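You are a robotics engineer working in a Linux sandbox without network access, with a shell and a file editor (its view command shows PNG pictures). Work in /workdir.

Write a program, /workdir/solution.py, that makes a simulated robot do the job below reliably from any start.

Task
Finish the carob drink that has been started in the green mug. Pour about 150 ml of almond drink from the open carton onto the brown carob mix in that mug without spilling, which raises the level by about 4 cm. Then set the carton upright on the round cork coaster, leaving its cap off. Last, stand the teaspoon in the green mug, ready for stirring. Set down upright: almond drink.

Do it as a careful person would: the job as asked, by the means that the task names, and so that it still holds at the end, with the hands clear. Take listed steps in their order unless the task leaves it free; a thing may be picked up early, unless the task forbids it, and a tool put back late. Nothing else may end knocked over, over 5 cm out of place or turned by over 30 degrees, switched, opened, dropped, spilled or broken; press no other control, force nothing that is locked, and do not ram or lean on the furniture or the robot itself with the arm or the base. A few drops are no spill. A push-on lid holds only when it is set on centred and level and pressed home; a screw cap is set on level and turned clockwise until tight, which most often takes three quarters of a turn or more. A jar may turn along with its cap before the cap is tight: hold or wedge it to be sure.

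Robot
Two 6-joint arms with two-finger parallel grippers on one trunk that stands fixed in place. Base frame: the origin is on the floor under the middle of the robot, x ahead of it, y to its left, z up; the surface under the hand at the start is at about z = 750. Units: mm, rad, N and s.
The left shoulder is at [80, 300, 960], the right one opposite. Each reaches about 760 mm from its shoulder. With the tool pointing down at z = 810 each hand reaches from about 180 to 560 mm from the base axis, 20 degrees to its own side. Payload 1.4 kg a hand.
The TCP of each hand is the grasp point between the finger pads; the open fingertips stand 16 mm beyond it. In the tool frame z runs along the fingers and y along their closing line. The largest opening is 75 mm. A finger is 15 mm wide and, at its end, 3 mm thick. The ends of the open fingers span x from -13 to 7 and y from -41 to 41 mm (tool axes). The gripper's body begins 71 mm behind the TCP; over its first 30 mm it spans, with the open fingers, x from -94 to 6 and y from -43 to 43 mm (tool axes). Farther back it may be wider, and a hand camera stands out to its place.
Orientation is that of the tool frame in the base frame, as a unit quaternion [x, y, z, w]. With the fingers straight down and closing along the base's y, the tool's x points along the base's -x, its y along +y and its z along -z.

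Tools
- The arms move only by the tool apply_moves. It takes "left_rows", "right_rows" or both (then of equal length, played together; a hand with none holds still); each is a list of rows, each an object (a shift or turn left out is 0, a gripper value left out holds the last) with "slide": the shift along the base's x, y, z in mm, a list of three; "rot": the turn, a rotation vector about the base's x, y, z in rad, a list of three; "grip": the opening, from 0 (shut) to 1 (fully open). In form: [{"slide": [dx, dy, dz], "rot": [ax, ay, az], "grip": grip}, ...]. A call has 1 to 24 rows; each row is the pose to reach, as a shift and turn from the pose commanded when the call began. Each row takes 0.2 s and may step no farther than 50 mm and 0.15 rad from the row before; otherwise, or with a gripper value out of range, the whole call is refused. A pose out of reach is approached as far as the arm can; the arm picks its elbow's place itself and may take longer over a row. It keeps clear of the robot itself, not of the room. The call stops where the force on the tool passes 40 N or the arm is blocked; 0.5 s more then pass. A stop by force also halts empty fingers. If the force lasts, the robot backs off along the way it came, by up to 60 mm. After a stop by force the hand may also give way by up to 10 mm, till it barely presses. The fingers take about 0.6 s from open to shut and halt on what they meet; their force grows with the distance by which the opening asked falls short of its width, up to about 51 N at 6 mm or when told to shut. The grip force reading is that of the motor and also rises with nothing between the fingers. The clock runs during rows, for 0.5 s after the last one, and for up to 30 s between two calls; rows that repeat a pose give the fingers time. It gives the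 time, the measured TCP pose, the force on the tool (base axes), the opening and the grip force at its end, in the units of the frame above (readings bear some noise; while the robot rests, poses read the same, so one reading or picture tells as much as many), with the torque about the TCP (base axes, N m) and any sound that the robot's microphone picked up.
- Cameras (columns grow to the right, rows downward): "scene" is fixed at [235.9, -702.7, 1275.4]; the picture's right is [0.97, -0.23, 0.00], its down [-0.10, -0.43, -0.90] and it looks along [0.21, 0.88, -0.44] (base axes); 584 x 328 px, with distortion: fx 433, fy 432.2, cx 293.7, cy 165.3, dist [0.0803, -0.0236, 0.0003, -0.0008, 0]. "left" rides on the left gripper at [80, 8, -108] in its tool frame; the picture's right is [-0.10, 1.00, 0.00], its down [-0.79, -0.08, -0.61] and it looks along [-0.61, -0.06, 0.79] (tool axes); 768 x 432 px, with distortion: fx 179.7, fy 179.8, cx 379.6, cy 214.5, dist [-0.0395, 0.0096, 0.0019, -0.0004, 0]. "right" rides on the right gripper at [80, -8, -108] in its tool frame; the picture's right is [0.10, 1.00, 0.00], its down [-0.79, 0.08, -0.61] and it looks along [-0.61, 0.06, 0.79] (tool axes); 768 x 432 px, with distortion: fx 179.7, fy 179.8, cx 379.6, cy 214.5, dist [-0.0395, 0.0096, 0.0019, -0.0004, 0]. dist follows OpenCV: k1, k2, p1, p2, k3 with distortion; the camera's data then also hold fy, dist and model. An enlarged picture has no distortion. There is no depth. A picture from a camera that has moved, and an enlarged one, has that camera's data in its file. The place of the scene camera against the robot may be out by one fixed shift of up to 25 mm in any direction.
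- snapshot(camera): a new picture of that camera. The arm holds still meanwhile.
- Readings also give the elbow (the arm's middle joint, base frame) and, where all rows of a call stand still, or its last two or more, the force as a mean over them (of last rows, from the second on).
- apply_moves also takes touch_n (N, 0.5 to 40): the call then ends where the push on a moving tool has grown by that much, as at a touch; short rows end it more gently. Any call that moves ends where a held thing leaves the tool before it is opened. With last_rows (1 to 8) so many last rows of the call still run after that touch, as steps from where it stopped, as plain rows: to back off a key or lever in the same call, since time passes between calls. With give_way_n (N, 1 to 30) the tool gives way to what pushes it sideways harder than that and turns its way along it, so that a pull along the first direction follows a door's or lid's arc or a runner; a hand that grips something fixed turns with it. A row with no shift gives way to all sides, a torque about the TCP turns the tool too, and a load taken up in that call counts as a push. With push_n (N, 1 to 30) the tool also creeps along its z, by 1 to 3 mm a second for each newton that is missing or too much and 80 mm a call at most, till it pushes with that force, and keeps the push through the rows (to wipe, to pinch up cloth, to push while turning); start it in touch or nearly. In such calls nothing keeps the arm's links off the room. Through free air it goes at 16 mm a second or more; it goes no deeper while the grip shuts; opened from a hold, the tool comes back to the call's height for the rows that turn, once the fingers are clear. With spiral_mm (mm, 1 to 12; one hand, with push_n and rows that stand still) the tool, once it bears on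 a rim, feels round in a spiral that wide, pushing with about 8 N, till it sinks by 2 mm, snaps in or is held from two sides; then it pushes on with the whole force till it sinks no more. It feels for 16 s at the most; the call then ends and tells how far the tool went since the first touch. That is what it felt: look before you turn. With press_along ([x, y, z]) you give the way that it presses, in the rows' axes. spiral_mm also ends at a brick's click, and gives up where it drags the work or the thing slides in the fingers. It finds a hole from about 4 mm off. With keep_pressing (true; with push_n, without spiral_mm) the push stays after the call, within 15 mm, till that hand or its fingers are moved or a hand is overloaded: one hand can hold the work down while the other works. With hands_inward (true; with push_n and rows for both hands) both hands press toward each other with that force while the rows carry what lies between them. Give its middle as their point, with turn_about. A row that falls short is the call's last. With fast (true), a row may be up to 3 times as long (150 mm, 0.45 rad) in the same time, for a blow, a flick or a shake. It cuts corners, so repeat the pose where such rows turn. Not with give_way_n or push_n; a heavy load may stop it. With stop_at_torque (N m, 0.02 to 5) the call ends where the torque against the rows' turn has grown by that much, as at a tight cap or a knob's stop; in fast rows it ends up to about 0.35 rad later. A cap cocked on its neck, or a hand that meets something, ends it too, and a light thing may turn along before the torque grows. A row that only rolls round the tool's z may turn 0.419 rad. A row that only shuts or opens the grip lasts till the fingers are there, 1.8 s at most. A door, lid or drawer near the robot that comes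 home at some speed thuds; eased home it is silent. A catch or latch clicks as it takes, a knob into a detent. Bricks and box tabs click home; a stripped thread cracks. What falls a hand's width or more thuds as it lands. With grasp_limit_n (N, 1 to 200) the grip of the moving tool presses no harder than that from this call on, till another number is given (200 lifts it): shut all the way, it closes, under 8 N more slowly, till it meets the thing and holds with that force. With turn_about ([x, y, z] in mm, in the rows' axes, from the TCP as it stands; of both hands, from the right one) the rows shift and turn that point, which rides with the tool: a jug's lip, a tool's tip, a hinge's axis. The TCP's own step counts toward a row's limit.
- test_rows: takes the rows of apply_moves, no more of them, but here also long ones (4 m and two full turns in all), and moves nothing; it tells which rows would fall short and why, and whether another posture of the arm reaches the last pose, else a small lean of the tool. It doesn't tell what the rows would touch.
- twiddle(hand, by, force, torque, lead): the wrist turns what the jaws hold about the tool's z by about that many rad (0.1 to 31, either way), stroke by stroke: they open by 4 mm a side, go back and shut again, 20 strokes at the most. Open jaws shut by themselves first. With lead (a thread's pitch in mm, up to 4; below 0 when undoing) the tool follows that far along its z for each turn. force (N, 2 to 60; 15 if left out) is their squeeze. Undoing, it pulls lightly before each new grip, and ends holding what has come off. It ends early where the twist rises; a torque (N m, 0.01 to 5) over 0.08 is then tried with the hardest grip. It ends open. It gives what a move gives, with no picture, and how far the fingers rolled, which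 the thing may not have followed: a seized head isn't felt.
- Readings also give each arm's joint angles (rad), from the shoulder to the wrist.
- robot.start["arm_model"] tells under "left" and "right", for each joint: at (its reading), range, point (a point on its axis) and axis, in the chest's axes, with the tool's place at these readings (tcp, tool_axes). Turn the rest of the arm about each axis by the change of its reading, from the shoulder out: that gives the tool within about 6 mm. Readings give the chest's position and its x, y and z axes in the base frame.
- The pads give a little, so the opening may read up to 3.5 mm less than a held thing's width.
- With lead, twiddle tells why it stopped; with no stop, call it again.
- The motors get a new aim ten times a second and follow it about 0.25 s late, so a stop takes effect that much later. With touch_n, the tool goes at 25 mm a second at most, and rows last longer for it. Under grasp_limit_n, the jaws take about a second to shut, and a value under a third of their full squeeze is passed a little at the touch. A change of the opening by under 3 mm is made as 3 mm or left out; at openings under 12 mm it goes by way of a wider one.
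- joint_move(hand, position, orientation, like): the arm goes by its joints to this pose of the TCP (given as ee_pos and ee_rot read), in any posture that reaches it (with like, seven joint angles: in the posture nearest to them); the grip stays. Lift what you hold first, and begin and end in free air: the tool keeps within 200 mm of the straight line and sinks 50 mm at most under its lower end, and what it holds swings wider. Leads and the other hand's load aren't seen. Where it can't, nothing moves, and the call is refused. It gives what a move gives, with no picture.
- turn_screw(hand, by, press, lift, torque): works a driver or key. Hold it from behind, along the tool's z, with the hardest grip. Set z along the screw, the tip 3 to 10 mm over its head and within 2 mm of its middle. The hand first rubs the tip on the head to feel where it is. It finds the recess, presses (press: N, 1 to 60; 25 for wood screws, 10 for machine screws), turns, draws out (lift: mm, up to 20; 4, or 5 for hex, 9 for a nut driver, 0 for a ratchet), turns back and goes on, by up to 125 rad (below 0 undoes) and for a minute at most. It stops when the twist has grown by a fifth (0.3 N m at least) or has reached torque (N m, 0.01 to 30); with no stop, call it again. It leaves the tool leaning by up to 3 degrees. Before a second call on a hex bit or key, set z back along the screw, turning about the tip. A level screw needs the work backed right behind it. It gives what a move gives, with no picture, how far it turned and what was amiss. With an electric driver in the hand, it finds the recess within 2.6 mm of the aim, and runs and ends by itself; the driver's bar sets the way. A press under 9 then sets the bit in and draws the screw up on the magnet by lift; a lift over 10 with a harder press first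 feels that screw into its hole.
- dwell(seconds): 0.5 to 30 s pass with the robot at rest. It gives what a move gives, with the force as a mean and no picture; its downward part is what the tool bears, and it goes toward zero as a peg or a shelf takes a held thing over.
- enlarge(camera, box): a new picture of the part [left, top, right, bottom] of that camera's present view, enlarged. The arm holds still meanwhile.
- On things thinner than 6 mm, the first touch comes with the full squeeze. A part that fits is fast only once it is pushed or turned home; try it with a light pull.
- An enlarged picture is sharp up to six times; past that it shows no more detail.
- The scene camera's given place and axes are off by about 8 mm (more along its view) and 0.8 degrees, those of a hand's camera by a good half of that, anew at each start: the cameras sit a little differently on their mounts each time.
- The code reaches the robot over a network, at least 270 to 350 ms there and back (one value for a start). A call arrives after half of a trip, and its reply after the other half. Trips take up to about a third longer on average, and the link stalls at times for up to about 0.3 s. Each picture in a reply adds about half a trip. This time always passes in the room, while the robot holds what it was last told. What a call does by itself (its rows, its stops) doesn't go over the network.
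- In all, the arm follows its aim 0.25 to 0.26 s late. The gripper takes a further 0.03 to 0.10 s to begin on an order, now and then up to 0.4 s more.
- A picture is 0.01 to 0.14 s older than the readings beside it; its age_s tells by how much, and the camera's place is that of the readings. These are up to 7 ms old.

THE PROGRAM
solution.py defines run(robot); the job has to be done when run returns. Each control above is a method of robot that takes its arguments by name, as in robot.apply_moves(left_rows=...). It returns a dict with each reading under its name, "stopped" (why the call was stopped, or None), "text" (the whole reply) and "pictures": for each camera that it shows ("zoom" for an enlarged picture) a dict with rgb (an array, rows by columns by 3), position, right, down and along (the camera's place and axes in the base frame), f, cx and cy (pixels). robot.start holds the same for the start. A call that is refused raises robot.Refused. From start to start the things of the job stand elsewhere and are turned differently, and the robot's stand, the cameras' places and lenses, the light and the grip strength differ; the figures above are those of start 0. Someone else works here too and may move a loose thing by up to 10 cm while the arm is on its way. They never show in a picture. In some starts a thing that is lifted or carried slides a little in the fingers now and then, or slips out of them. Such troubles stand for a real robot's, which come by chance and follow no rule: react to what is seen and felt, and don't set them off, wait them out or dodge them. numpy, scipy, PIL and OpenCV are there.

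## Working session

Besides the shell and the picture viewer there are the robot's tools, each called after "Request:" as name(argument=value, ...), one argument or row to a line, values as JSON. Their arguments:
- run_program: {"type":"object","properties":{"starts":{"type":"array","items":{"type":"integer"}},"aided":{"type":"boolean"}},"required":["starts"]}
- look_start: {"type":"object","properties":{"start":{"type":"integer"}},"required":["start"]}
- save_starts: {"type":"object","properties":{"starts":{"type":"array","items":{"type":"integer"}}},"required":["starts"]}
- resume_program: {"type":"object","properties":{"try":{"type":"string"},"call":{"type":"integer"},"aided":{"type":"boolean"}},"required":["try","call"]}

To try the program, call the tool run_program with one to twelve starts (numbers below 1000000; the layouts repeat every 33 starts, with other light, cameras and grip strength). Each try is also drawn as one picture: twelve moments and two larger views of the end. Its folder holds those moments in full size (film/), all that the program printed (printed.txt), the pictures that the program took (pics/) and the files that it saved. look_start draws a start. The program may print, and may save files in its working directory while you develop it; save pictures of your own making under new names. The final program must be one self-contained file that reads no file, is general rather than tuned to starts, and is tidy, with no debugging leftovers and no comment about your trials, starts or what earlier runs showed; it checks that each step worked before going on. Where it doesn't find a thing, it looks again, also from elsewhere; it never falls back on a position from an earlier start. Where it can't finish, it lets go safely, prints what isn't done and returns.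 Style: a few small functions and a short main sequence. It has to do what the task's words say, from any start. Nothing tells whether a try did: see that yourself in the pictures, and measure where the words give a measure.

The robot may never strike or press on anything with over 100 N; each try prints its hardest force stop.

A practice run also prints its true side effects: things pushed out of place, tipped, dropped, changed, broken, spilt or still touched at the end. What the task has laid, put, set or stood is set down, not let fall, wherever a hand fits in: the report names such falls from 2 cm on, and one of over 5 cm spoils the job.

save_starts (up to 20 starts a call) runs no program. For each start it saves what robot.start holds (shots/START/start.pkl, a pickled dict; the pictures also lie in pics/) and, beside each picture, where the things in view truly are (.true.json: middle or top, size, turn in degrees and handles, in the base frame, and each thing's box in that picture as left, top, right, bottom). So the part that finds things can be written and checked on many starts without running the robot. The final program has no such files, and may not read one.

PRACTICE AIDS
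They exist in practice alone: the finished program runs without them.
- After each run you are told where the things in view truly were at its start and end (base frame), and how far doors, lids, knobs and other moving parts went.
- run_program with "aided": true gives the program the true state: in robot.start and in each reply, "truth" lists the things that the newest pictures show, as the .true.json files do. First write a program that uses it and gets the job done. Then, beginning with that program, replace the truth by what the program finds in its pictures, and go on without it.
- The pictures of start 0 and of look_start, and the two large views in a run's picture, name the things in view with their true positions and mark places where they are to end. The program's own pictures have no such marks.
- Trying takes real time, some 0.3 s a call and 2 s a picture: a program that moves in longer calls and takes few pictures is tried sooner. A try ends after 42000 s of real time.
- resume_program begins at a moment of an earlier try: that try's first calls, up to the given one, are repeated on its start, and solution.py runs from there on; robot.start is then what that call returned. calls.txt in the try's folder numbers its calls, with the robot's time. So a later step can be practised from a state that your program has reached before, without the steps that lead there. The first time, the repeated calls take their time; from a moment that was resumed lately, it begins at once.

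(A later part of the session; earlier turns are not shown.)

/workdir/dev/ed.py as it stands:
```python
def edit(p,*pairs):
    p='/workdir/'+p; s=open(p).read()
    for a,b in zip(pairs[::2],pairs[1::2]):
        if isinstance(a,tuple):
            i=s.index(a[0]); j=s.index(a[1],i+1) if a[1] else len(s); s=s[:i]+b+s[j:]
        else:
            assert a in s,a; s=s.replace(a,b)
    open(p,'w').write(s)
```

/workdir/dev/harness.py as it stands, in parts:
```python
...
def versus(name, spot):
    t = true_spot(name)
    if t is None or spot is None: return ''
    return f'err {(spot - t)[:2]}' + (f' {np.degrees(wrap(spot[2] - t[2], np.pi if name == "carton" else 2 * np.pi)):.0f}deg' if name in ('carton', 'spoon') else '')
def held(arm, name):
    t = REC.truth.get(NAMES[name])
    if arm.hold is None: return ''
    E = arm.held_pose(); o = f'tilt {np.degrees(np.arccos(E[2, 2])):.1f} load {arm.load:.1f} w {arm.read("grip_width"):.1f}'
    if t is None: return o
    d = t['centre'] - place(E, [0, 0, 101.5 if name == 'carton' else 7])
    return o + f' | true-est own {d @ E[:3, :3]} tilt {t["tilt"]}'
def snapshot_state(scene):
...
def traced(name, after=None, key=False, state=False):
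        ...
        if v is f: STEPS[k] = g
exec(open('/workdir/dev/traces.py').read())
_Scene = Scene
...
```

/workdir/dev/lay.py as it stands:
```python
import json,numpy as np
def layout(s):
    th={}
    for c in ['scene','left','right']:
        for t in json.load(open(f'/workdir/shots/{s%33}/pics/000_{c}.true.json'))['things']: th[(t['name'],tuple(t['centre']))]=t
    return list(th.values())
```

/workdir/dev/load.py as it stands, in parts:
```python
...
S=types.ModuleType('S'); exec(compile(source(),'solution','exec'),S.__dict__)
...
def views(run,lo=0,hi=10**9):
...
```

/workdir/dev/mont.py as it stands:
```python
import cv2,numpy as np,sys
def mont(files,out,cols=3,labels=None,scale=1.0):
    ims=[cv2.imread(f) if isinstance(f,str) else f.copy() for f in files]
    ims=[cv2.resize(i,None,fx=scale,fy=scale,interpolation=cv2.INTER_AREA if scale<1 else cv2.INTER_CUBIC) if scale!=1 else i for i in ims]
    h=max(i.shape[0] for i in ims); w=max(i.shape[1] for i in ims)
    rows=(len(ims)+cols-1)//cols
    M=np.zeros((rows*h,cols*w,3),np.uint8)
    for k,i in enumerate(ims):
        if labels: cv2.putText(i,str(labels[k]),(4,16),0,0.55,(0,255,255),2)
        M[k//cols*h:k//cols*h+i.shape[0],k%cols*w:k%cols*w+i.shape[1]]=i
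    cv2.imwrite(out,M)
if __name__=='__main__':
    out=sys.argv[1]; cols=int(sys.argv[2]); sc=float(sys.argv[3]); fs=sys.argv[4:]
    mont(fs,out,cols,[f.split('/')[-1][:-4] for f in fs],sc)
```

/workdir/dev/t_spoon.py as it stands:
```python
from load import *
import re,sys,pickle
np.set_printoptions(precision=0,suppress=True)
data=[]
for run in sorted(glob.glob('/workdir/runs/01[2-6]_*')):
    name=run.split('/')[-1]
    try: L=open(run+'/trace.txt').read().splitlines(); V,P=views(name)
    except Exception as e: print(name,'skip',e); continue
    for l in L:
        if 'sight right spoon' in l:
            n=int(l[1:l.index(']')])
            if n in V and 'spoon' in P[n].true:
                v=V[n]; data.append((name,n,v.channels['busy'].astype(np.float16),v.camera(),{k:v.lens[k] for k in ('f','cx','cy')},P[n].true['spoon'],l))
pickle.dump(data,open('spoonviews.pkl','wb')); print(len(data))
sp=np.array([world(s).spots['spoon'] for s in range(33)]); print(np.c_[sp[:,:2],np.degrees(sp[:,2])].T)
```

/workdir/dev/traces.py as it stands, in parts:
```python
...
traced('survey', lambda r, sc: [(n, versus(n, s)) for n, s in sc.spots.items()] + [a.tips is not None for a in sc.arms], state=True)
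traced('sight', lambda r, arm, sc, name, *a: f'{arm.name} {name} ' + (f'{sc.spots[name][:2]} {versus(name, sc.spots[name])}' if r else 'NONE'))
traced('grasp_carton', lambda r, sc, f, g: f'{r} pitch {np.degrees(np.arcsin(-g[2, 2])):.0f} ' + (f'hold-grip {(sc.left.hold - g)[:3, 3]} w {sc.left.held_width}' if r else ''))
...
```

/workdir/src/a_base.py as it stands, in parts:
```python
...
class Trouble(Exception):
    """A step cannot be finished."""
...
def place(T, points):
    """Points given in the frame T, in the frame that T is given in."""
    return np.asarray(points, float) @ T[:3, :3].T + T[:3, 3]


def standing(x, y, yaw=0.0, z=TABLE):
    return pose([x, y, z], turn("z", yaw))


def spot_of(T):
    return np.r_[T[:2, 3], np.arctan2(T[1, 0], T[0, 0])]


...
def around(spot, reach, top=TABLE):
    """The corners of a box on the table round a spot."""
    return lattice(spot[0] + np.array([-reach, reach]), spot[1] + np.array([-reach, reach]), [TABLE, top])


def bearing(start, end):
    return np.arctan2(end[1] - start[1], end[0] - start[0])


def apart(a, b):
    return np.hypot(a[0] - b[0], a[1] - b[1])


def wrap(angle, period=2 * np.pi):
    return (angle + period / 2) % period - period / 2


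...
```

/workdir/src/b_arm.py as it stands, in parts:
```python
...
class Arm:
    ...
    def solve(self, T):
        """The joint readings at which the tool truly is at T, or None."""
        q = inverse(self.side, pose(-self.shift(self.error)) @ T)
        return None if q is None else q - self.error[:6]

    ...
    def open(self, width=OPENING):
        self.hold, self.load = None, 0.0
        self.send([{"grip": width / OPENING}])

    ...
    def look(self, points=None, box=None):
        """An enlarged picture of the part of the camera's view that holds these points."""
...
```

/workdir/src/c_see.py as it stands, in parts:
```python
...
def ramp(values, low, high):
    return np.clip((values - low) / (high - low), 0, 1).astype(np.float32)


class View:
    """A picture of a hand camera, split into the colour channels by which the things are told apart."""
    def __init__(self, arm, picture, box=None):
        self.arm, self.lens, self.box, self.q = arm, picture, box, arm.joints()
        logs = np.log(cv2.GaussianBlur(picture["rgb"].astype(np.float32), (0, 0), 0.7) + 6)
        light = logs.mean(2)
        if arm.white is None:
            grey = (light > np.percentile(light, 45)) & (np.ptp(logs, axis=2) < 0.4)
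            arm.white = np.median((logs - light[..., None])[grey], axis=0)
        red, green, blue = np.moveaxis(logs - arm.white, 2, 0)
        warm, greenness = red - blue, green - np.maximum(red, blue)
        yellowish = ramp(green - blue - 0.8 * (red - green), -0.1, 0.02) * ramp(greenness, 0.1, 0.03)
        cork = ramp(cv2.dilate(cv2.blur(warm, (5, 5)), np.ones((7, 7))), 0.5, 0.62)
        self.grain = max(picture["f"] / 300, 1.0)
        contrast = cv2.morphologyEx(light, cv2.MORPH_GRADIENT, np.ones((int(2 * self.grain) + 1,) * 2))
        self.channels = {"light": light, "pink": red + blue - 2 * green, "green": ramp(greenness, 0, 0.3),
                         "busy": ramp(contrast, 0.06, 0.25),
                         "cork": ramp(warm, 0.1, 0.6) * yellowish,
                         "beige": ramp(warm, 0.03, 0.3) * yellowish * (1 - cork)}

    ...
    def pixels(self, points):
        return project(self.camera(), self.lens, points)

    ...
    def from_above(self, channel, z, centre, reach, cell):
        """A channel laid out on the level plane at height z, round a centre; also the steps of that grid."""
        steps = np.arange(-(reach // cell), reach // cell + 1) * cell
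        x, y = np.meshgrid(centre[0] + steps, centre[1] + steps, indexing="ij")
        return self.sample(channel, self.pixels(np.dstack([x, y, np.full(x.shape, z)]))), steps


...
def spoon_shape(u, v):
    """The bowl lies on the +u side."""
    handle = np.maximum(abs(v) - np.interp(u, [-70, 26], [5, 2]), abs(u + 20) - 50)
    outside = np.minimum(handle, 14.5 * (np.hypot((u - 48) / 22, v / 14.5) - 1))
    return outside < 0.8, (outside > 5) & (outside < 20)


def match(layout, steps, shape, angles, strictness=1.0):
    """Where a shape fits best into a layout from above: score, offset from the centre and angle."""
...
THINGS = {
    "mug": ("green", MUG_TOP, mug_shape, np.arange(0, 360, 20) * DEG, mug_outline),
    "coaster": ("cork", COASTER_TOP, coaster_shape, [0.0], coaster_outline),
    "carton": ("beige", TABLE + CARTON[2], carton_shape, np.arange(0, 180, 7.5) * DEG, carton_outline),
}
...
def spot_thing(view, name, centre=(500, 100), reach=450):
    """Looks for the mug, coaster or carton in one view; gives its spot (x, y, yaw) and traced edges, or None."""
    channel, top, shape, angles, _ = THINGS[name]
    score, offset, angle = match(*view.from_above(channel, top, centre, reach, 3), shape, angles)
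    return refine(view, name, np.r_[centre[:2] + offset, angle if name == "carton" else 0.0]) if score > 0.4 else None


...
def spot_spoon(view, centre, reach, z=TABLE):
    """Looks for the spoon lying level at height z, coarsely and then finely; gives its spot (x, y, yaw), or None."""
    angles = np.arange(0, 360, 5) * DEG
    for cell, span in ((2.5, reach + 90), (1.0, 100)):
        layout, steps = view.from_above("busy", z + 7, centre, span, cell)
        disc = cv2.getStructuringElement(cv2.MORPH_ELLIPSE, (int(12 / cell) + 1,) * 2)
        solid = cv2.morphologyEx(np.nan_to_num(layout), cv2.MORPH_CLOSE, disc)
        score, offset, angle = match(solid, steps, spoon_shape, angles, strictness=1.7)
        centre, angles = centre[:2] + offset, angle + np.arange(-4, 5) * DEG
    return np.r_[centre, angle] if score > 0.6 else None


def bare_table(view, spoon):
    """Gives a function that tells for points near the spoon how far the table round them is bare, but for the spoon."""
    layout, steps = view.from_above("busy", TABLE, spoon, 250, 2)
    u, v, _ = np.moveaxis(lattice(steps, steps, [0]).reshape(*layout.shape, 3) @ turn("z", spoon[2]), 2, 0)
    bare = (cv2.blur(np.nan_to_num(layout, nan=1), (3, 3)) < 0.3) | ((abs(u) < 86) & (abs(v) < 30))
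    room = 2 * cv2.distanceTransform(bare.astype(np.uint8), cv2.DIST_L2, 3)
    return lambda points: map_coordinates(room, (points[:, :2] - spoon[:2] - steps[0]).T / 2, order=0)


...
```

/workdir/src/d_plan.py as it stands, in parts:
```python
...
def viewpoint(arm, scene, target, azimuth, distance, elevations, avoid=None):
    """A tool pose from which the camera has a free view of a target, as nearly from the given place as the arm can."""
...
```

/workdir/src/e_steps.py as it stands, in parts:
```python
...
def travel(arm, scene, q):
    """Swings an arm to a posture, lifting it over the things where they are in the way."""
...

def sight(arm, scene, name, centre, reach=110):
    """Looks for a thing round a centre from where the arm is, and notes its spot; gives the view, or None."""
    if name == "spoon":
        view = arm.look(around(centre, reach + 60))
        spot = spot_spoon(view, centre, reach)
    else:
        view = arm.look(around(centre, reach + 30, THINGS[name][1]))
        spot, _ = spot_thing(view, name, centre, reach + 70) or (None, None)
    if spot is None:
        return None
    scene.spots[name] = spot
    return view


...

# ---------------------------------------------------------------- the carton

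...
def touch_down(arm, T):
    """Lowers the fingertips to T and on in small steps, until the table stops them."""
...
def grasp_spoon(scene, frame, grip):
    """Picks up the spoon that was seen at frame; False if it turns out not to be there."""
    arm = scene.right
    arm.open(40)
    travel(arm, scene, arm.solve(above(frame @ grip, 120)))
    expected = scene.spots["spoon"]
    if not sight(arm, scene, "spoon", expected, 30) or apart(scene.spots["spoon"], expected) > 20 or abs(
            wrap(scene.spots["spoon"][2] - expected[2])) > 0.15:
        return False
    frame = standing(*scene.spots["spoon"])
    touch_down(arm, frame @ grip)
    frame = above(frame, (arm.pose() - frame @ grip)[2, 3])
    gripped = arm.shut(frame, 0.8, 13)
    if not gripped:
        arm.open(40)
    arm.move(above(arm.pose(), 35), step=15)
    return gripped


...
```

```bash
cd /workdir/dev; python3 t_spoon2.py | sed 's/_start/\//' | awk 'NR<=4{print;next}{printf "%-58s%s", $0, (NR%2?"":"\n")}'
```

```text
[[ 382.  406.  327.  601.  250.  316.  349.  504.  359.  347.  430.  332.  538.  524.  515.  492.  450.  618.  604.  277.  447.  313.  485.  340.  428.  491.  370.  526.  355.  495.  344.  345.
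   580.]
 [ -81. -255. -186. -215. -225. -190. -109.  -77. -100. -174. -168.  -94. -241. -231. -173.  -98. -149. -223. -133.  -59. -176. -229. -257. -144.  -51. -199. -293. -219. -156. -199.  -85. -164.
  -230.]
 [ -23.  -28.   31.   77.  164. -131.   53. -123.   44. -138.   30. -164.  -20. -137. -144. -164.   90.  -45.   37.  105. -123. -146.  131.   70.  105. -156.    7.    7.  148.   33. -161.   76.   121.]]                                                 
012/27 154 | 0.46 d 277 51 | 0.41 d 330 52                012/27 158 | 0.48 d 496 -156 | 0.54 d 256 110             
012/27 160 | 0.40 d 565 105 | 0.45 d 563 105              013/27 27 | 0.65 d 302 50 | 0.50 d 241 179                
013/27 28 | 0.54 d 246 -15 | 0.54 d 245 -12               013/27 29 | 0.55 d 328 51 | 0.40 d 370 -16                
013/27 30 | 0.48 d 294 50 | 0.37 d 258 49                 013/27 31 | 0.43 d 286 78 | 0.55 d 288 76                 
013/27 33 | 0.43 d 249 -132 | 0.45 d 246 -132             013/27 34 | 0.47 d 3 0 | 0.47 d 2 0                       
013/27 35 | 0.54 d 327 49 | 0.31 d 358 -128               013/27 36 | 0.47 d 328 64 | 0.45 d 323 67                 
013/27 37 | 0.54 d 332 61 | 0.46 d 323 67                 013/27 38 | 0.50 d 3 0 | 0.49 d 2 0                       
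013/27 40 | 0.35 d 318 169 | 0.46 d 318 169               013/27 41 | 0.35 d 317 170 | 0.65 d 6 -3                  
013/27 44 | 0.69 d 9 0 | 0.70 d 9 0                       013/27 67 | 0.84 d 4 -2 | 0.87 d 4 -2                     
013/27 70 | 0.68 d 2 1 | 0.68 d 2 1                       013/27 90 | 0.80 d 3 -1 | 0.82 d 4 -2                     
013/27 93 | 0.71 d 2 2 | 0.71 d 2 2                       013/4 27 | 0.66 d 367 -175 | 0.74 d 367 -175              
013/4 28 | 0.65 d 370 -177 | 0.65 d 369 -176              013/4 29 | 0.43 d 462 26 | 0.49 d 371 -28                 
013/4 30 | 0.48 d 401 -133 | 0.49 d 370 -21               013/4 31 | 0.51 d 354 -78 | 0.61 d 354 -78                
013/4 33 | 0.32 d 3 177 | 0.39 d 318 82                   013/4 34 | 0.24 d 466 -173 | 0.35 d 467 -173              
013/4 35 | 0.49 d 340 -90 | 0.41 d 493 149                013/4 36 | 0.68 d 6 -5 | 0.68 d 6 -5                      
013/4 37 | 0.85 d 5 -4 | 0.85 d 5 -4                      013/4 40 | 0.89 d 3 -2 | 0.89 d 3 -2                      
013/4 52 | 0.71 d 4 -5 | 0.72 d 3 -6                      013/4 55 | 0.80 d 2 -4 | 0.80 d 2 -4                      
013/4 71 | 0.71 d 5 1 | 0.69 d 4 1                        013/4 74 | 0.84 d 2 -3 | 0.84 d 2 -3                      
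014/0 120 | 0.81 d 1 3 | 0.82 d 1 3                       014/0 123 | 0.79 d 6 0 | 0.79 d 7 0                       
014/3 132 | 0.44 d 232 106 | 0.56 d 232 106               014/3 133 | 0.52 d 2 168 | 0.57 d 2 168                   
014/3 134 | 0.51 d 3 168 | 0.57 d 2 168                   014/3 135 | 0.39 d 303 -28 | 0.38 d 278 -120              
014/3 136 | 0.52 d 2 168 | 0.58 d 2 168                   014/3 138 | 0.66 d 8 -5 | 0.68 d 7 -5                     
014/3 142 | 0.73 d 4 -2 | 0.73 d 4 -2                     014/4 110 | 0.27 d 484 -63 | 0.58 d 364 -173              
014/4 111 | 0.68 d 367 -176 | 0.68 d 367 -176             014/4 112 | 0.32 d 434 57 | 0.40 d 433 57                 
014/4 113 | 0.42 d 372 57 | 0.53 d 368 -38                014/4 114 | 0.32 d 560 -65 | 0.45 d 554 -65               
014/4 116 | 0.34 d 6 176 | 0.46 d 301 -95                 014/4 117 | 0.23 d 446 -165 | 0.33 d 464 -173             
014/4 118 | 0.26 d 281 -165 | 0.33 d 380 -170             014/4 119 | 0.72 d 7 -5 | 0.72 d 7 -5                     
014/4 122 | 0.89 d 6 -2 | 0.89 d 6 -2                     016/11 140 | 0.64 d 5 -2 | 0.64 d 4 -2                    
016/11 143 | 0.62 d 1 2 | 0.62 d 1 2                      016/11 163 | 0.70 d 6 -5 | 0.70 d 5 -5                    
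016/11 166 | 0.84 d 2 -1 | 0.84 d 2 -1                    016/46 127 | 0.28 d 264 -44 | 0.43 d 264 -44              
016/46 130 | 0.69 d 1 0 | 0.69 d 1 0                      016/46 150 | 0.77 d 1 -4 | 0.78 d 1 -4                    
016/46 153 | 0.76 d 3 -2 | 0.76 d 3 -2                    016/53 94 | 0.71 d 2 2 | 0.73 d 2 2                       
016/53 97 | 0.75 d 2 0 | 0.75 d 2 0                       016/53 114 | 0.62 d 289 141 | 0.49 d 288 139              
016/53 117 | 0.80 d 4 -1 | 0.80 d 4 -1                    016/59 137 | 0.52 d 476 -163 | 0.45 d 292 -15             
016/59 139 | 0.30 d 471 -1 | 0.48 d 479 -1                016/59 141 | 0.63 d 344 83 | 0.68 d 8 -1                  
016/59 148 | 0.64 d 441 -97 | 0.44 d 351 51               016/59 155 | 0.56 d 616 75 | 0.57 d 614 76                
016/59 157 | 0.27 d 642 -138 | 0.34 d 756 -138            016/59 159 | 0.56 d 443 -97 | 0.28 d 418 -94              
016/59 161 | 0.67 d 462 -97 | 0.52 d 516 -136             016/59 168 | 0.49 d 592 48 | 0.46 d 608 52                
016/59 170 | 0.56 d 650 -131 | 0.51 d 651 -129            016/59 172 | 0.34 d 598 -97 | 0.28 d 600 -98              
016/59 174 | 0.65 d 578 83 | 0.54 d 560 -136              016/59 177 | 0.54 d 474 -97 | 0.44 d 474 -97              
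016/59 180 | 0.56 d 514 -164 | 0.58 d 509 -163            016/59 182 | 0.40 d 671 -129 | 0.43 d 542 -136            
016/59 184 | 0.34 d 611 -97 | 0.28 d 611 -92              016/59 186 | 0.65 d 593 81 | 0.50 d 574 -135              
016/59 188 | 0.47 d 821 -48 | 0.40 d 821 -48              016/59 190 | 0.49 d 823 74 | 0.55 d 821 74                
016/59 192 | 0.70 d 693 87 | 0.52 d 633 -138              016/59 194 | 0.50 d 683 -8 | 0.54 d 683 -8                
016/59 196 | 0.57 d 482 -97 | 0.45 d 482 80               016/59 198 | 0.53 d 447 83 | 0.48 d 535 55                
016/59 200 | 0.33 d 573 -95 | 0.28 d 775 -98              016/59 202 | 0.58 d 740 81 | 0.44 d 692 -3                
016/59 204 | 0.69 d 550 -171 | 0.53 d 551 -173            016/59 211 | 0.62 d 749 83 | 0.49 d 749 -100              
016/59 213 | 0.45 d 787 69 | 0.51 d 792 66                016/59 215 | 0.37 d 684 -95 | 0.32 d 684 -95              
016/59 217 | 0.58 d 549 -97 | 0.38 d 586 49               016/59 219 | 0.47 d 739 82 | 0.40 d 901 83                
016/59 221 | 0.64 d 759 -97 | 0.40 d 563 -132             016/62 304 | 0.69 d 293 105 | 0.71 d 2 -2                 
016/62 307 | 0.65 d 10 0 | 0.66 d 11 0                    016/62 327 | 0.80 d 3 -4 | 0.82 d 2 -4                    
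016/62 330 | 0.90 d 2 -1 | 0.90 d 2 -1                    
```

```bash
cd /workdir/dev; cat > t_spoon3.py <<'EOF'
from load import *
import pickle,cv2
from mont import mont
np.set_printoptions(precision=0,suppress=True,linewidth=200)
import collections
print(collections.Counter(t['name'] for s in range(33) for t in layout(s)))
data=pickle.load(open('spoonviews.pkl','rb'))
want=[('016_start11',140),('016_start11',143),('016_start62',304),('016_start62',307),('013_start27',70),('016_start46',127),('016_start46',130),('016_start53',114),('016_start59',141),('014_start3',133),('014_start3',138),('014_start4',119)]
ims=[];lab=[]
for name,n,busy,cam,lens,true,l in data:
    if (name,n) in want:
        V,P=views(name,n,n); v=V[n]
        lay,steps=v.from_above('busy',757,true,130,1); li,_=v.from_above('light',757,true,130,1)
        disc=cv2.getStructuringElement(cv2.MORPH_ELLIPSE,(13,13)); solid=cv2.morphologyEx(np.nan_to_num(lay),cv2.MORPH_CLOSE,disc)
        im=np.hstack([np.exp(np.nan_to_num(li)),255*solid]); ims.append(cv2.cvtColor(np.uint8(np.clip(im,0,255)),cv2.COLOR_GRAY2BGR)); lab.append(f'{name[9:]}/{n}')
mont(ims,'m.png',3,lab,1.0)
EOF
python3 t_spoon3.py
```

```text
Counter({'lid': 74, 'small dish': 49, 'almond drink carton': 33, 'mug': 33, 'coaster': 33, 'teaspoon': 33, 'kitchen scale': 33, 'carob jar': 32, 'kitchen scale tare button': 30, 'napkin': 30, 'painted mug': 8, 'syrup bottle flip lid': 6, 'syrup bottle': 6, 'almonds jar': 5, 'tea strainer': 1, 'banana': 1, 'side plate': 1, 'cereal bowl': 1})
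```

View /workdir/dev/m.png

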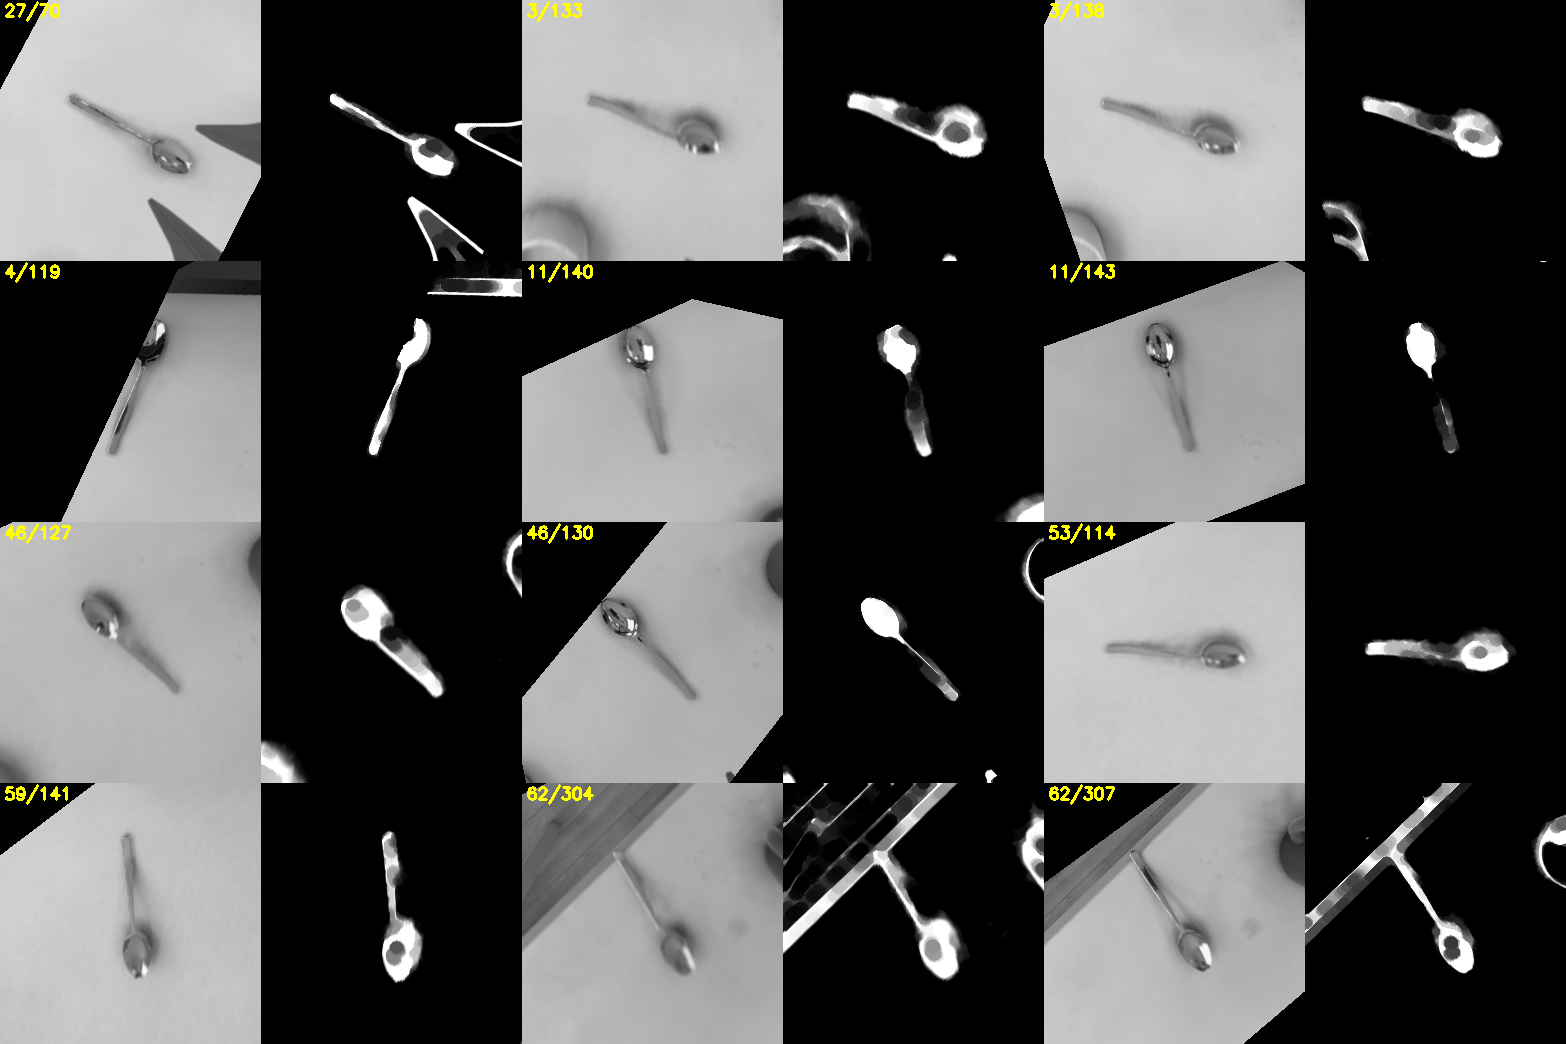

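```bash
cd /workdir/dev; sed -i "s/v.channels\['busy'\].astype(np.float16)/S.cv2.morphologyEx(v.channels['light'],S.cv2.MORPH_GRADIENT,np.ones((int(2*v.grain)+1,)*2)).astype(np.float16)/; s/^sp=np.*//" t_spoon.py; python3 t_spoon.py; cat > t_spoon2.py <<'EOF'
from load import *
import pickle,cv2
from multiprocessing import Pool
cv2.setNumThreads(1)
np.set_printoptions(precision=2,suppress=True,linewidth=200)
data=pickle.load(open('spoonviews.pkl','rb'))
def shape2(w,far=20):
    def f(u,v):
        handle=np.maximum(abs(v)-np.interp(u,[-70,26],[5,2]),abs(u+20)-50)
        outside=np.minimum(handle,14.5*(np.hypot((u-48)/22,v/14.5)-1))
        return outside<0.8,((outside>far[0])&(outside<far[1]))*(1+w[0]*((abs(v)<10)&(u>0))+w[1]*((abs(v)<10)&(u<0)))
    return f
def spot(view,centre,reach,shape,strict,hide=None):
    angles=np.arange(0,360,5)*S.DEG
    for cell,span in ((2.5,reach+90),(1.0,100)):
        layout,steps=view.from_above('busy',757,centre,span,cell)
        if hide is not None:
            x,y=np.meshgrid(centre[0]+steps-hide[0],centre[1]+steps-hide[1],indexing='ij'); u=x*np.cos(hide[2])+y*np.sin(hide[2]); v=y*np.cos(hide[2])-x*np.sin(hide[2]); layout[(abs(u)<90)&(abs(v)<35)]=0
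        disc=cv2.getStructuringElement(cv2.MORPH_ELLIPSE,(int(12/cell)+1,)*2)
        solid=cv2.morphologyEx(np.nan_to_num(layout),cv2.MORPH_CLOSE,disc)
        score,offset,angle=S.match(solid,steps,shape,angles,strictness=strict)
        centre,angles=centre[:2]+offset,angle+np.arange(-4,5)*S.DEG
    return score,np.r_[centre,angle]
def run(cfg):
    lo,hi,w,far,strict=cfg; T=[];F=[];E=[]
    for name,n,con,cam,lens,true,l in data:
        v=S.View.__new__(S.View); v.channels={'busy':S.ramp(con.astype(np.float32),lo,hi)}; v.lens=lens; v.camera=lambda cam=cam:cam
        ray=cam[:3,:3]@np.r_[(con.shape[1]/2-lens['cx'])/lens['f'],(con.shape[0]*0.4-lens['cy'])/lens['f'],1]; c=cam[:3,3]+ray*(750-cam[2,3])/ray[2]
        px=v.pixels(S.place(S.standing(*true),[[-68,0,7],[68,0,7]]))
        if (px>0).all() and (px<con.shape[::-1]).all() and np.linalg.norm(cam[:2,3]-true[:2])<330 and 'NONE' not in l and not (name=='016_start59' and n>141):
            s,p=spot(v,true,20,shape2(w,far),strict); T.append(s); E.append([S.apart(p,true),abs(np.degrees(S.wrap(p[2]-true[2])))])
        F.append(spot(v,c,110,shape2(w,far),strict,true)[0])
    return f'{cfg} true {np.sort(T)[:5]} false {np.sort(F)[-5:]} err {np.mean(E,0)} {np.max(E,0)} n={len(T)}'
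cfgs=[(lo,hi,w,far,st) for lo,hi in ((0.06,0.25),(0.05,0.17),(0.04,0.12)) for w in ((0,0),(6,6),(8,2)) for far,st in (((5,20),1.7),((8,20),2.5))]
with Pool(4) as p:
    for o in p.imap(run,cfgs): print(o)
EOF
nproc; time python3 t_spoon2.py
```

```text
103
2
(0.06, 0.25, (0, 0), (5, 20), 1.7) true [0.57 0.62 0.63 0.65 0.65] false [0.61 0.61 0.64 0.65 0.68] err [3.84 2.09] [9.9 6. ] n=35
(0.06, 0.25, (0, 0), (8, 20), 2.5) true [0.59 0.62 0.62 0.66 0.66] false [0.57 0.57 0.62 0.62 0.68] err [4.13 1.89] [12.04  5.  ] n=35
(0.06, 0.25, (6, 6), (5, 20), 1.7) true [0.55 0.61 0.62 0.63 0.64] false [0.54 0.54 0.54 0.55 0.55] err [3.84 2.29] [12.04  6.  ] n=35
(0.06, 0.25, (6, 6), (8, 20), 2.5) true [0.61 0.62 0.66 0.68 0.69] false [0.53 0.56 0.57 0.59 0.59] err [4.03 2.03] [13.12  6.  ] n=35
(0.06, 0.25, (8, 2), (5, 20), 1.7) true [0.54 0.62 0.62 0.64 0.66] false [0.54 0.55 0.56 0.57 0.6 ] err [3.79 2.26] [9.9 6. ] n=35
(0.06, 0.25, (8, 2), (8, 20), 2.5) true [0.61 0.62 0.66 0.66 0.68] false [0.53 0.57 0.57 0.6  0.65] err [4.03 2.03] [12.75  6.  ] n=35
(0.05, 0.17, (0, 0), (5, 20), 1.7) true [0.69 0.71 0.72 0.72 0.72] false [0.6  0.61 0.63 0.64 0.64] err [4.14 1.8 ] [12.04  5.  ] n=35
(0.05, 0.17, (0, 0), (8, 20), 2.5) true [0.68 0.68 0.7  0.76 0.76] false [0.59 0.59 0.61 0.65 0.66] err [4.39 1.54] [13.12  5.  ] n=35
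(0.05, 0.17, (6, 6), (5, 20), 1.7) true [0.69 0.69 0.69 0.69 0.73] false [0.54 0.55 0.55 0.56 0.59] err [3.93 2.11] [13.12  6.  ] n=35
(0.05, 0.17, (6, 6), (8, 20), 2.5) true [0.7  0.75 0.76 0.76 0.79] false [0.53 0.54 0.59 0.59 0.6 ] err [4.17 1.63] [13.12  5.  ] n=35
(0.05, 0.17, (8, 2), (5, 20), 1.7) true [0.67 0.69 0.71 0.71 0.74] false [0.55 0.56 0.56 0.56 0.6 ] err [3.9  2.11] [11.34  6.  ] n=35
(0.05, 0.17, (8, 2), (8, 20), 2.5) true [0.7  0.75 0.76 0.78 0.78] false [0.57 0.59 0.59 0.6  0.62] err [4.2  1.63] [13.12  5.  ] n=35
(0.04, 0.12, (0, 0), (5, 20), 1.7) true [0.62 0.68 0.68 0.72 0.75] false [0.57 0.59 0.61 0.64 0.64] err [4.27 1.69] [13.12  5.  ] n=35
(0.04, 0.12, (0, 0), (8, 20), 2.5) true [0.57 0.69 0.73 0.76 0.8 ] false [0.58 0.6  0.6  0.62 0.65] err [4.43 1.34] [14.53  5.  ] n=35
(0.04, 0.12, (6, 6), (5, 20), 1.7) true [0.64 0.66 0.66 0.72 0.74] false [0.53 0.54 0.55 0.55 0.57] err [4.   2.06] [13.12  6.  ] n=35
(0.04, 0.12, (6, 6), (8, 20), 2.5) true [0.67 0.79 0.79 0.8  0.83] false [0.54 0.56 0.61 0.62 0.62] err [4.2  1.43] [14.53  5.  ] n=35
(0.04, 0.12, (8, 2), (5, 20), 1.7) true [0.64 0.68 0.7  0.74 0.75] false [0.54 0.55 0.55 0.57 0.58] err [4.07 1.91] [10.97  6.  ] n=35
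(0.04, 0.12, (8, 2), (8, 20), 2.5) true [0.7  0.78 0.79 0.8  0.83] false [0.56 0.57 0.61 0.62 0.62] err [4.18 1.37] [14.53  5.  ] n=35
real	5m19.530s
user	10m18.246s
sys	0m11.998s
```

```bash
cd /workdir/dev; cat > e1.py <<'EOF'
from ed import edit
edit('src/c_see.py', 'ramp(contrast, 0.06, 0.25)', 'ramp(contrast, 0.05, 0.17)',
 '''    """The bowl lies on the +u side."""''', '''    """The bowl lies on the +u side. The room beyond the two ends counts most, as an edge would run on there."""''',
 'return outside < 0.8, (outside > 5) & (outside < 20)', 'return outside < 0.8, (outside > 7) * (outside < 20) * np.where(abs(v) < 10, 7, 1)',
 'strictness=1.7)', 'strictness=2.2)', 'if score > 0.6 else None', 'if score > 0.58 else None', '(3, 3)) < 0.3)', '(3, 3)) < 0.55)')
edit('src/e_steps.py', ('def sight(', '# ---------------------------------------------------------------- the carton'), '''def sight(arm, name, centre, reach=110):
    """Looks for a thing round a centre from where the arm is; gives its spot and the view, or None."""
    if name == "spoon":
        view = arm.look(around(centre, reach + 60))
        spot = spot_spoon(view, centre, reach)
    else:
        view = arm.look(around(centre, reach + 30, THINGS[name][1]))
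        spot, _ = spot_thing(view, name, centre, reach + 70) or (None, None)
    return None if spot is None else (spot, view)


def look_from(arm, scene, *where):
    travel(arm, scene, arm.solve(viewpoint(arm, scene, *where)))


def go_and_sight(arm, scene, name, centre, aside):
    """Like sight, from a place on the arm's own side of the centre, or turned aside from that."""
    target = np.r_[centre[:2], THINGS[name][1] if name in THINGS else TABLE]
    try:
        T = viewpoint(arm, scene, target, bearing(target, arm.shoulder) + aside, 270, (55, 48, 62, 40, 33))
    except Trouble:
        return None
    travel(arm, scene, arm.solve(T))
    return sight(arm, name, target)


def find(arm, scene, name):
    """Looks for a thing where it was last, then all round and from other sides; gives its spot and the view.

    Other things can pass for the spoon in a single view, so that has to show in the same place from a second side.
    """
    last = scene.spots.get(name, USUAL_SPOTS[name])[:2]
    for aside, shift in itertools.product((0, 0.8, -0.8), SEARCH_SHIFTS):
        found = first = go_and_sight(arm, scene, name, last + shift[:2], aside)
        if first and name == "spoon":
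            found = go_and_sight(arm, scene, name, first[0], 0.5 - aside)
        if found and apart(found[0], first[0]) < 25:
            scene.spots[name] = found[0]
            return found
    raise Trouble(f"the {name} was not found")


''', ('    expected = scene.spots["spoon"]', '    touch_down(arm, frame @ grip)'), '''    expected = spot_of(frame)
    spot, _ = sight(arm, "spoon", expected, 30) or (None, None)
    if spot is None or apart(spot, expected) > 20 or abs(wrap(spot[2] - expected[2])) > 0.15:
        return False
    frame = standing(*spot)
''')
edit('dev/traces.py', '''traced('sight', lambda r, arm, sc, name, *a: f'{arm.name} {name} ' + (f'{sc.spots[name][:2]} {versus(name, sc.spots[name])}' if r else 'NONE'))''',
 '''traced('sight', lambda r, arm, name, *a: f'{arm.name} {name} ' + (f'{r[0][:2]} {versus(name, r[0])}' if r else 'NONE'))''')
EOF
python3 e1.py; grep -E "drink_level|stream_shows|coaster_shows|newcomer|!!" /workdir/runs/016_start{11,46,53,62}/trace.txt | cut -d/ -f4,5 | sed 's/016_start//; s/.trace.txt://; s/true-est own//' | cut -c1-130
```

```text
11[32] !! left hand out of reach, approached as far as the arm can row 14 (row 14: joint 4 at its end (1 is at the shoulder); shor
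11[59] drink_level 22.5 t=108.6 err [-1.  1.] tilt 0.7 load 8.5 w 58.6 |  [-3. -0. -4.] tilt 0
11[67] drink_level 23.8 t=126.2 err [-1.  0.] tilt 51.0 load 7.3 w 58.6 |  [-0. -5. -0.] tilt 51
11[67] stream_shows False
11[69] drink_level 23.4 t=127.7 err [-1. -0.] tilt 55.1 load 7.1 w 58.6 |  [-0. -5.  0.] tilt 55
11[69] stream_shows False
11[71] drink_level 22.5 t=129.4 err [-1. -0.] tilt 59.2 load 7.0 w 58.6 |  [ 1. -6.  1.] tilt 60
11[71] stream_shows False
11[73] drink_level 22.7 t=130.9 err [-1. -0.] tilt 63.9 load 6.7 w 58.6 |  [ 0. -5.  1.] tilt 64
11[73] stream_shows False
11[75] drink_level 21.4 t=132.5 err [-1. -0.] tilt 68.6 load 6.7 w 58.6 |  [ 0. -5.  1.] tilt 69
11[75] stream_shows False
11[77] drink_level 22.6 t=134.1 err [-1. -1.] tilt 73.5 load 7.0 w 58.6 |  [ 1. -5.  2.] tilt 74
11[77] stream_shows False
11[79] drink_level 22.9 t=135.7 err [-1. -1.] tilt 77.6 load 7.3 w 58.6 |  [ 0. -6.  2.] tilt 78
11[79] stream_shows False
11[81] drink_level 25.8 t=137.7 err [-1. -1.] tilt 82.5 load 7.2 w 58.6 |  [ 1. -5.  3.] tilt 83
11[81] stream_shows True
11[83] drink_level 25.2 t=139.3 err [-1. -1.] tilt 84.5 load 7.0 w 58.6 |  [ 1. -5.  3.] tilt 85
11[85] drink_level None t=140.9 err [-1. -1.] tilt 87.4 load 6.9 w 58.6 |  [ 1. -4.  3.] tilt 88
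11[87] drink_level None t=142.6 err [-1. -1.] tilt 89.5 load 6.8 w 58.6 |  [ 0. -3.  4.] tilt 90
11[90] drink_level 39.3 t=148.8 err [-1. -1.] tilt 1.1 load 5.9 w 58.6 |  [-1. -3. -1.] tilt 2
11[93] drink_level 39.6 t=148.8 err [ 1. -1.] tilt 1.0 load 5.9 w 58.6 |  [-1. -3. -1.] tilt 2
11[101] drink_level 39.9 t=161.4 err [ 1. -1.] tilt 50.6 load 6.0 w 58.6 |  [ 0. -5.  0.] tilt 51
11[101] stream_shows False
11[103] drink_level 39.9 t=163.0 err [ 1. -1.] tilt 55.1 load 6.3 w 58.6 |  [ 0. -5.  1.] tilt 55
11[103] stream_shows False
11[105] drink_level 40.4 t=164.6 err [ 1. -1.] tilt 59.7 load 6.3 w 58.6 |  [ 1. -5.  2.] tilt 60
11[105] stream_shows False
11[107] drink_level 40.2 t=166.2 err [ 1. -1.] tilt 63.7 load 6.3 w 58.6 |  [ 1. -6.  2.] tilt 64
11[107] stream_shows False
11[109] drink_level 40.6 t=167.7 err [ 1. -1.] tilt 68.9 load 6.1 w 58.6 |  [ 1. -4.  1.] tilt 69
11[109] stream_shows False
11[111] drink_level 40.6 t=169.4 err [ 1. -1.] tilt 73.2 load 6.2 w 58.6 |  [ 1. -5.  2.] tilt 73
11[111] stream_shows False
11[113] drink_level 40.6 t=171.0 err [ 1. -1.] tilt 77.7 load 6.4 w 58.6 |  [ 0. -5.  2.] tilt 78
11[113] stream_shows False
11[115] drink_level 41.2 t=172.6 err [ 1. -1.] tilt 81.9 load 6.4 w 58.6 |  [ 1. -4.  3.] tilt 82
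11[115] stream_shows False
11[117] drink_level 42.7 t=174.2 err [ 1. -1.] tilt 86.8 load 6.2 w 58.6 |  [ 1. -5.  3.] tilt 87
11[117] stream_shows False
11[119] drink_level 50.3 t=175.7 err [ 1. -1.] tilt 91.3 load 6.3 w 58.6 |  [ 1. -4.  3.] tilt 91
11[122] drink_level 60.1 t=183.2 err [ 2. -1.] tilt 0.9 load 4.9 w 58.6 |  [-1. -3. -2.] tilt 1
11[129] coaster_shows True 0.72
11[137] coaster_shows True 0.65
11[182] newcomer 286 [ 7.  6. 39.] expect [-1. -1. 37.] tilt 81.1 load 0.0 w 7.4 |  [-1.  0. -2.] tilt 84
11[188] newcomer 178 [ 15.  13. -15.]
46[41] drink_level 22.4 t=78.2 err [-3.  1.] tilt 0.8 load 8.8 w 58.1 |  [-4. -2. -4.] tilt 1
46[50] drink_level 23.3 t=97.2 err [-2.  1.] tilt 50.8 load 7.1 w 58.1 |  [ 3. -6. -1.] tilt 52
46[50] stream_shows False
46[52] drink_level 22.1 t=98.8 err [-2.  1.] tilt 54.4 load 6.4 w 58.1 |  [ 4. -7.  1.] tilt 56
46[52] stream_shows False
46[54] drink_level 23.3 t=100.5 err [-2.  1.] tilt 59.8 load 6.5 w 58.1 |  [ 4. -6.  1.] tilt 61
46[54] stream_shows False
46[56] drink_level 24.4 t=102.1 err [-2.  1.] tilt 64.0 load 6.8 w 58.1 |  [ 4. -5.  1.] tilt 65
46[56] stream_shows False
46[58] drink_level 23.9 t=103.6 err [-2.  1.] tilt 69.0 load 7.1 w 58.1 |  [ 4. -7.  3.] tilt 70
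46[58] stream_shows False
46[60] drink_level 24.5 t=105.2 err [-1.  1.] tilt 73.0 load 7.3 w 58.4 |  [ 4. -6.  3.] tilt 74
46[60] stream_shows False
46[62] drink_level 23.8 t=106.8 err [-1.  1.] tilt 77.9 load 7.5 w 58.4 |  [ 4. -6.  4.] tilt 79
46[62] stream_shows False
46[64] drink_level None t=108.3 err [-1.  1.] tilt 81.9 load 7.3 w 58.1 |  [ 4. -6.  4.] tilt 83
46[64] stream_shows True
46[66] drink_level None t=109.9 err [-1.  1.] tilt 84.5 load 7.6 w 58.1 |  [ 4. -4.  5.] tilt 86
46[68] drink_level None t=111.5 err [-1.  1.] tilt 87.1 load 7.1 w 58.1 |  [ 4. -5.  5.] tilt 88
46[71] drink_level 39.8 t=117.5 err [-1.  1.] tilt 1.9 load 5.3 w 58.1 |  [ 2. -3. -3.] tilt 3
46[74] drink_level 39.5 t=117.5 err [-2.  1.] tilt 1.8 load 5.3 w 58.1 |  [ 2. -3. -4.] tilt 2
46[82] drink_level 39.3 t=129.3 err [-2.  1.] tilt 50.7 load 6.6 w 58.1 |  [ 3. -6.  0.] tilt 52
46[82] stream_shows False
46[84] drink_level 39.4 t=130.9 err [-2.  0.] tilt 54.6 load 6.2 w 58.1 |  [ 3. -6.  1.] tilt 56
46[84] stream_shows False
46[86] drink_level 38.9 t=132.6 err [-2.  0.] tilt 59.6 load 6.1 w 58.1 |  [ 4. -6.  1.] tilt 61
46[86] stream_shows False
46[88] drink_level 39.8 t=134.2 err [-3.  0.] tilt 64.1 load 5.9 w 58.1 |  [ 4. -6.  2.] tilt 65
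46[88] stream_shows False
46[90] drink_level 39.6 t=135.8 err [-3.  0.] tilt 68.7 load 6.2 w 58.1 |  [ 4. -5.  3.] tilt 70
46[90] stream_shows False
46[92] drink_level 40.0 t=137.4 err [-3. -0.] tilt 73.1 load 6.3 w 58.1 |  [ 3. -5.  3.] tilt 75
46[92] stream_shows False
46[94] drink_level 39.7 t=139.0 err [-3. -0.] tilt 78.1 load 6.7 w 58.1 |  [ 4. -6.  4.] tilt 80
46[94] stream_shows False
46[96] drink_level 40.6 t=140.5 err [-3. -0.] tilt 81.9 load 6.7 w 58.1 |  [ 3. -5.  4.] tilt 83
46[96] stream_shows False
46[98] drink_level 44.3 t=142.1 err [-3. -0.] tilt 86.7 load 6.7 w 58.1 |  [ 3. -6.  5.] tilt 88
46[98] stream_shows True
46[100] drink_level 51.4 t=143.7 err [-3. -0.] tilt 88.6 load 6.1 w 58.1 |  [ 3. -6.  5.] tilt 90
46[102] drink_level 62.9 t=145.3 err [-3. -1.] tilt 90.9 load 5.7 w 58.1 |  [ 3. -4.  4.] tilt 92
46[105] drink_level 67.1 t=151.3 err [-3. -1.] tilt 1.5 load 4.4 w 58.1 |  [ 2. -3. -4.] tilt 2
46[116] coaster_shows True 0.70
46[124] coaster_shows True 0.65
46[169] newcomer 284 [-6. -4. 40.] expect [-7. -3. 38.] tilt 81.1 load 0.0 w 7.3 |  [-0. -1.  4.] tilt 81
46[175] newcomer 297 [ 15.   9. -21.]
53[41] drink_level 23.6 t=80.0 err [-1.  0.] tilt 1.0 load 9.4 w 58.5 |  [-2. -1.  0.] tilt 1
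53[49] drink_level 23.8 t=97.1 err [-1. -1.] tilt 51.1 load 8.1 w 58.5 |  [ 0. -6.  5.] tilt 52
53[49] stream_shows False
53[51] drink_level 23.0 t=98.9 err [-1. -1.] tilt 54.4 load 7.6 w 58.5 |  [ 1. -5.  5.] tilt 55
53[51] stream_shows False
53[53] drink_level 22.7 t=100.6 err [-1. -1.] tilt 59.6 load 7.4 w 58.5 |  [ 1. -6.  6.] tilt 61
53[53] stream_shows False
53[55] drink_level 22.8 t=102.3 err [-1. -1.] tilt 64.0 load 7.5 w 58.5 |  [ 1. -6.  7.] tilt 65
53[55] stream_shows False
53[57] drink_level 24.7 t=103.9 err [-1. -1.] tilt 68.7 load 7.7 w 58.5 |  [ 1. -5.  8.] tilt 69
53[57] stream_shows False
53[59] drink_level 22.2 t=105.7 err [-1. -1.] tilt 73.1 load 7.8 w 58.5 |  [ 2. -5.  8.] tilt 74
53[59] stream_shows False
53[61] drink_level 23.8 t=107.4 err [-1. -1.] tilt 77.8 load 8.4 w 58.5 |  [ 2. -4.  9.] tilt 79
53[61] stream_shows False
53[63] drink_level 31.2 t=109.0 err [-1. -1.] tilt 82.2 load 8.3 w 58.5 |  [ 1. -4. 10.] tilt 83
53[65] drink_level 30.8 t=110.8 err [-1. -1.] tilt 83.4 load 7.9 w 58.5 |  [ 1. -5. 10.] tilt 84
53[67] drink_level 33.7 t=112.4 err [-1. -2.] tilt 84.7 load 8.3 w 58.5 |  [ 1. -4. 10.] tilt 86
53[69] drink_level None t=114.2 err [-1. -2.] tilt 88.1 load 7.8 w 58.5 |  [ 2. -4. 10.] tilt 89
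53[71] drink_level None t=115.9 err [-1. -2.] tilt 89.6 load 7.3 w 58.5 |  [ 1. -4. 10.] tilt 91
53[73] drink_level None t=117.6 err [-1. -2.] tilt 92.5 load 6.9 w 58.5 |  [ 1. -3. 11.] tilt 93
53[76] drink_level 71.6 t=124.1 err [-1. -2.] tilt 0.6 load 5.9 w 58.5 |  [-0. -2.  0.] tilt 1
53[83] coaster_shows True 0.93
53[91] coaster_shows True 0.55
53[134] newcomer 312 [ 0.  0. 37.] expect [-1. -3. 41.] tilt 81.6 load 0.0 w 7.6 |  [ 7. -0.  1.] tilt 82
53[140] newcomer 358 [ 12.  15. -18.]
62[229] drink_level 22.9 t=384.5 err [-3.  0.] tilt 0.6 load 9.0 w 58.2 |  [-6. -6. -6.] tilt 0
62[237] drink_level 22.8 t=400.9 err [-2.  0.] tilt 50.7 load 7.9 w 58.5 |  [ 2. -3. -5.] tilt 52
62[237] stream_shows False
62[239] drink_level 23.4 t=402.5 err [-2. -0.] tilt 55.1 load 8.0 w 58.5 |  [ 2. -4. -5.] tilt 56
62[239] stream_shows False
62[241] drink_level 22.5 t=404.1 err [-2. -0.] tilt 59.2 load 7.6 w 58.5 |  [ 2. -5. -5.] tilt 60
62[241] stream_shows False
62[243] drink_level 22.5 t=405.8 err [-2. -0.] tilt 63.9 load 7.7 w 58.5 |  [ 3. -4. -4.] tilt 65
62[243] stream_shows False
62[245] drink_level 24.0 t=407.4 err [-2. -0.] tilt 68.7 load 7.8 w 58.5 |  [ 3. -5. -4.] tilt 70
62[245] stream_shows False
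62[247] drink_level 25.4 t=409.0 err [-2. -0.] tilt 73.2 load 8.2 w 58.5 |  [ 3. -4. -3.] tilt 74
62[247] stream_shows False
62[249] drink_level None t=410.7 err [-2. -0.] tilt 78.0 load 8.4 w 58.5 |  [ 3. -4. -3.] tilt 79
62[249] stream_shows False
62[251] drink_level 36.7 t=412.5 err [-2. -0.] tilt 82.1 load 8.4 w 58.5 |  [ 3. -4. -2.] tilt 83
62[253] drink_level None t=414.1 err [-2. -0.] tilt 82.0 load 8.0 w 58.5 |  [ 3. -5. -2.] tilt 83
62[256] drink_level 44.5 t=421.3 err [-2. -0.] tilt 0.8 load 6.8 w 58.2 |  [-1. -1. -7.] tilt 2
62[259] drink_level 43.8 t=421.3 err [-3. -1.] tilt 1.8 load 6.8 w 58.2 |  [ 1. -1. -9.] tilt 3
62[267] drink_level 44.5 t=433.4 err [-3. -2.] tilt 50.4 load 6.8 w 58.5 |  [ 4. -4. -7.] tilt 52
62[267] stream_shows False
62[269] drink_level 44.2 t=435.0 err [-3. -2.] tilt 55.3 load 6.8 w 58.5 |  [ 4. -3. -6.] tilt 57
62[269] stream_shows False
62[271] drink_level 45.0 t=436.8 err [-3. -2.] tilt 59.2 load 6.8 w 58.5 |  [ 4. -5. -6.] tilt 61
62[271] stream_shows False
62[273] drink_level 44.7 t=438.4 err [-3. -2.] tilt 64.6 load 6.9 w 58.5 |  [ 5. -4. -5.] tilt 66
62[273] stream_shows False
62[275] drink_level 44.6 t=440.0 err [-3. -2.] tilt 68.3 load 7.2 w 58.5 |  [ 4. -4. -5.] tilt 70
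62[275] stream_shows False
62[277] drink_level 44.4 t=441.6 err [-3. -2.] tilt 73.0 load 7.2 w 58.5 |  [ 5. -4. -4.] tilt 74
62[277] stream_shows False
62[279] drink_level 44.6 t=443.3 err [-4. -2.] tilt 78.0 load 7.7 w 58.5 |  [ 5. -4. -4.] tilt 80
62[279] stream_shows False
62[281] drink_level 47.1 t=444.9 err [-4. -2.] tilt 82.0 load 7.9 w 58.5 |  [ 5. -4. -4.] tilt 84
62[281] stream_shows False
62[283] drink_level 56.6 t=446.6 err [-4. -2.] tilt 86.9 load 7.3 w 58.5 |  [ 5. -4. -4.] tilt 88
62[286] drink_level 67.7 t=453.1 err [-4. -2.] tilt 1.0 load 5.8 w 58.2 |  [ 2. -0. -8.] tilt 3
62[293] coaster_shows True 0.85
62[301] coaster_shows True 0.70
62[346] newcomer 242 [-4. -3. 45.] expect [-5. -4. 36.] tilt 81.2 load 0.0 w 7.3 |  [-3. -0.  1.] tilt 81
62[352] newcomer 263 [ 16.  11. -17.]
```

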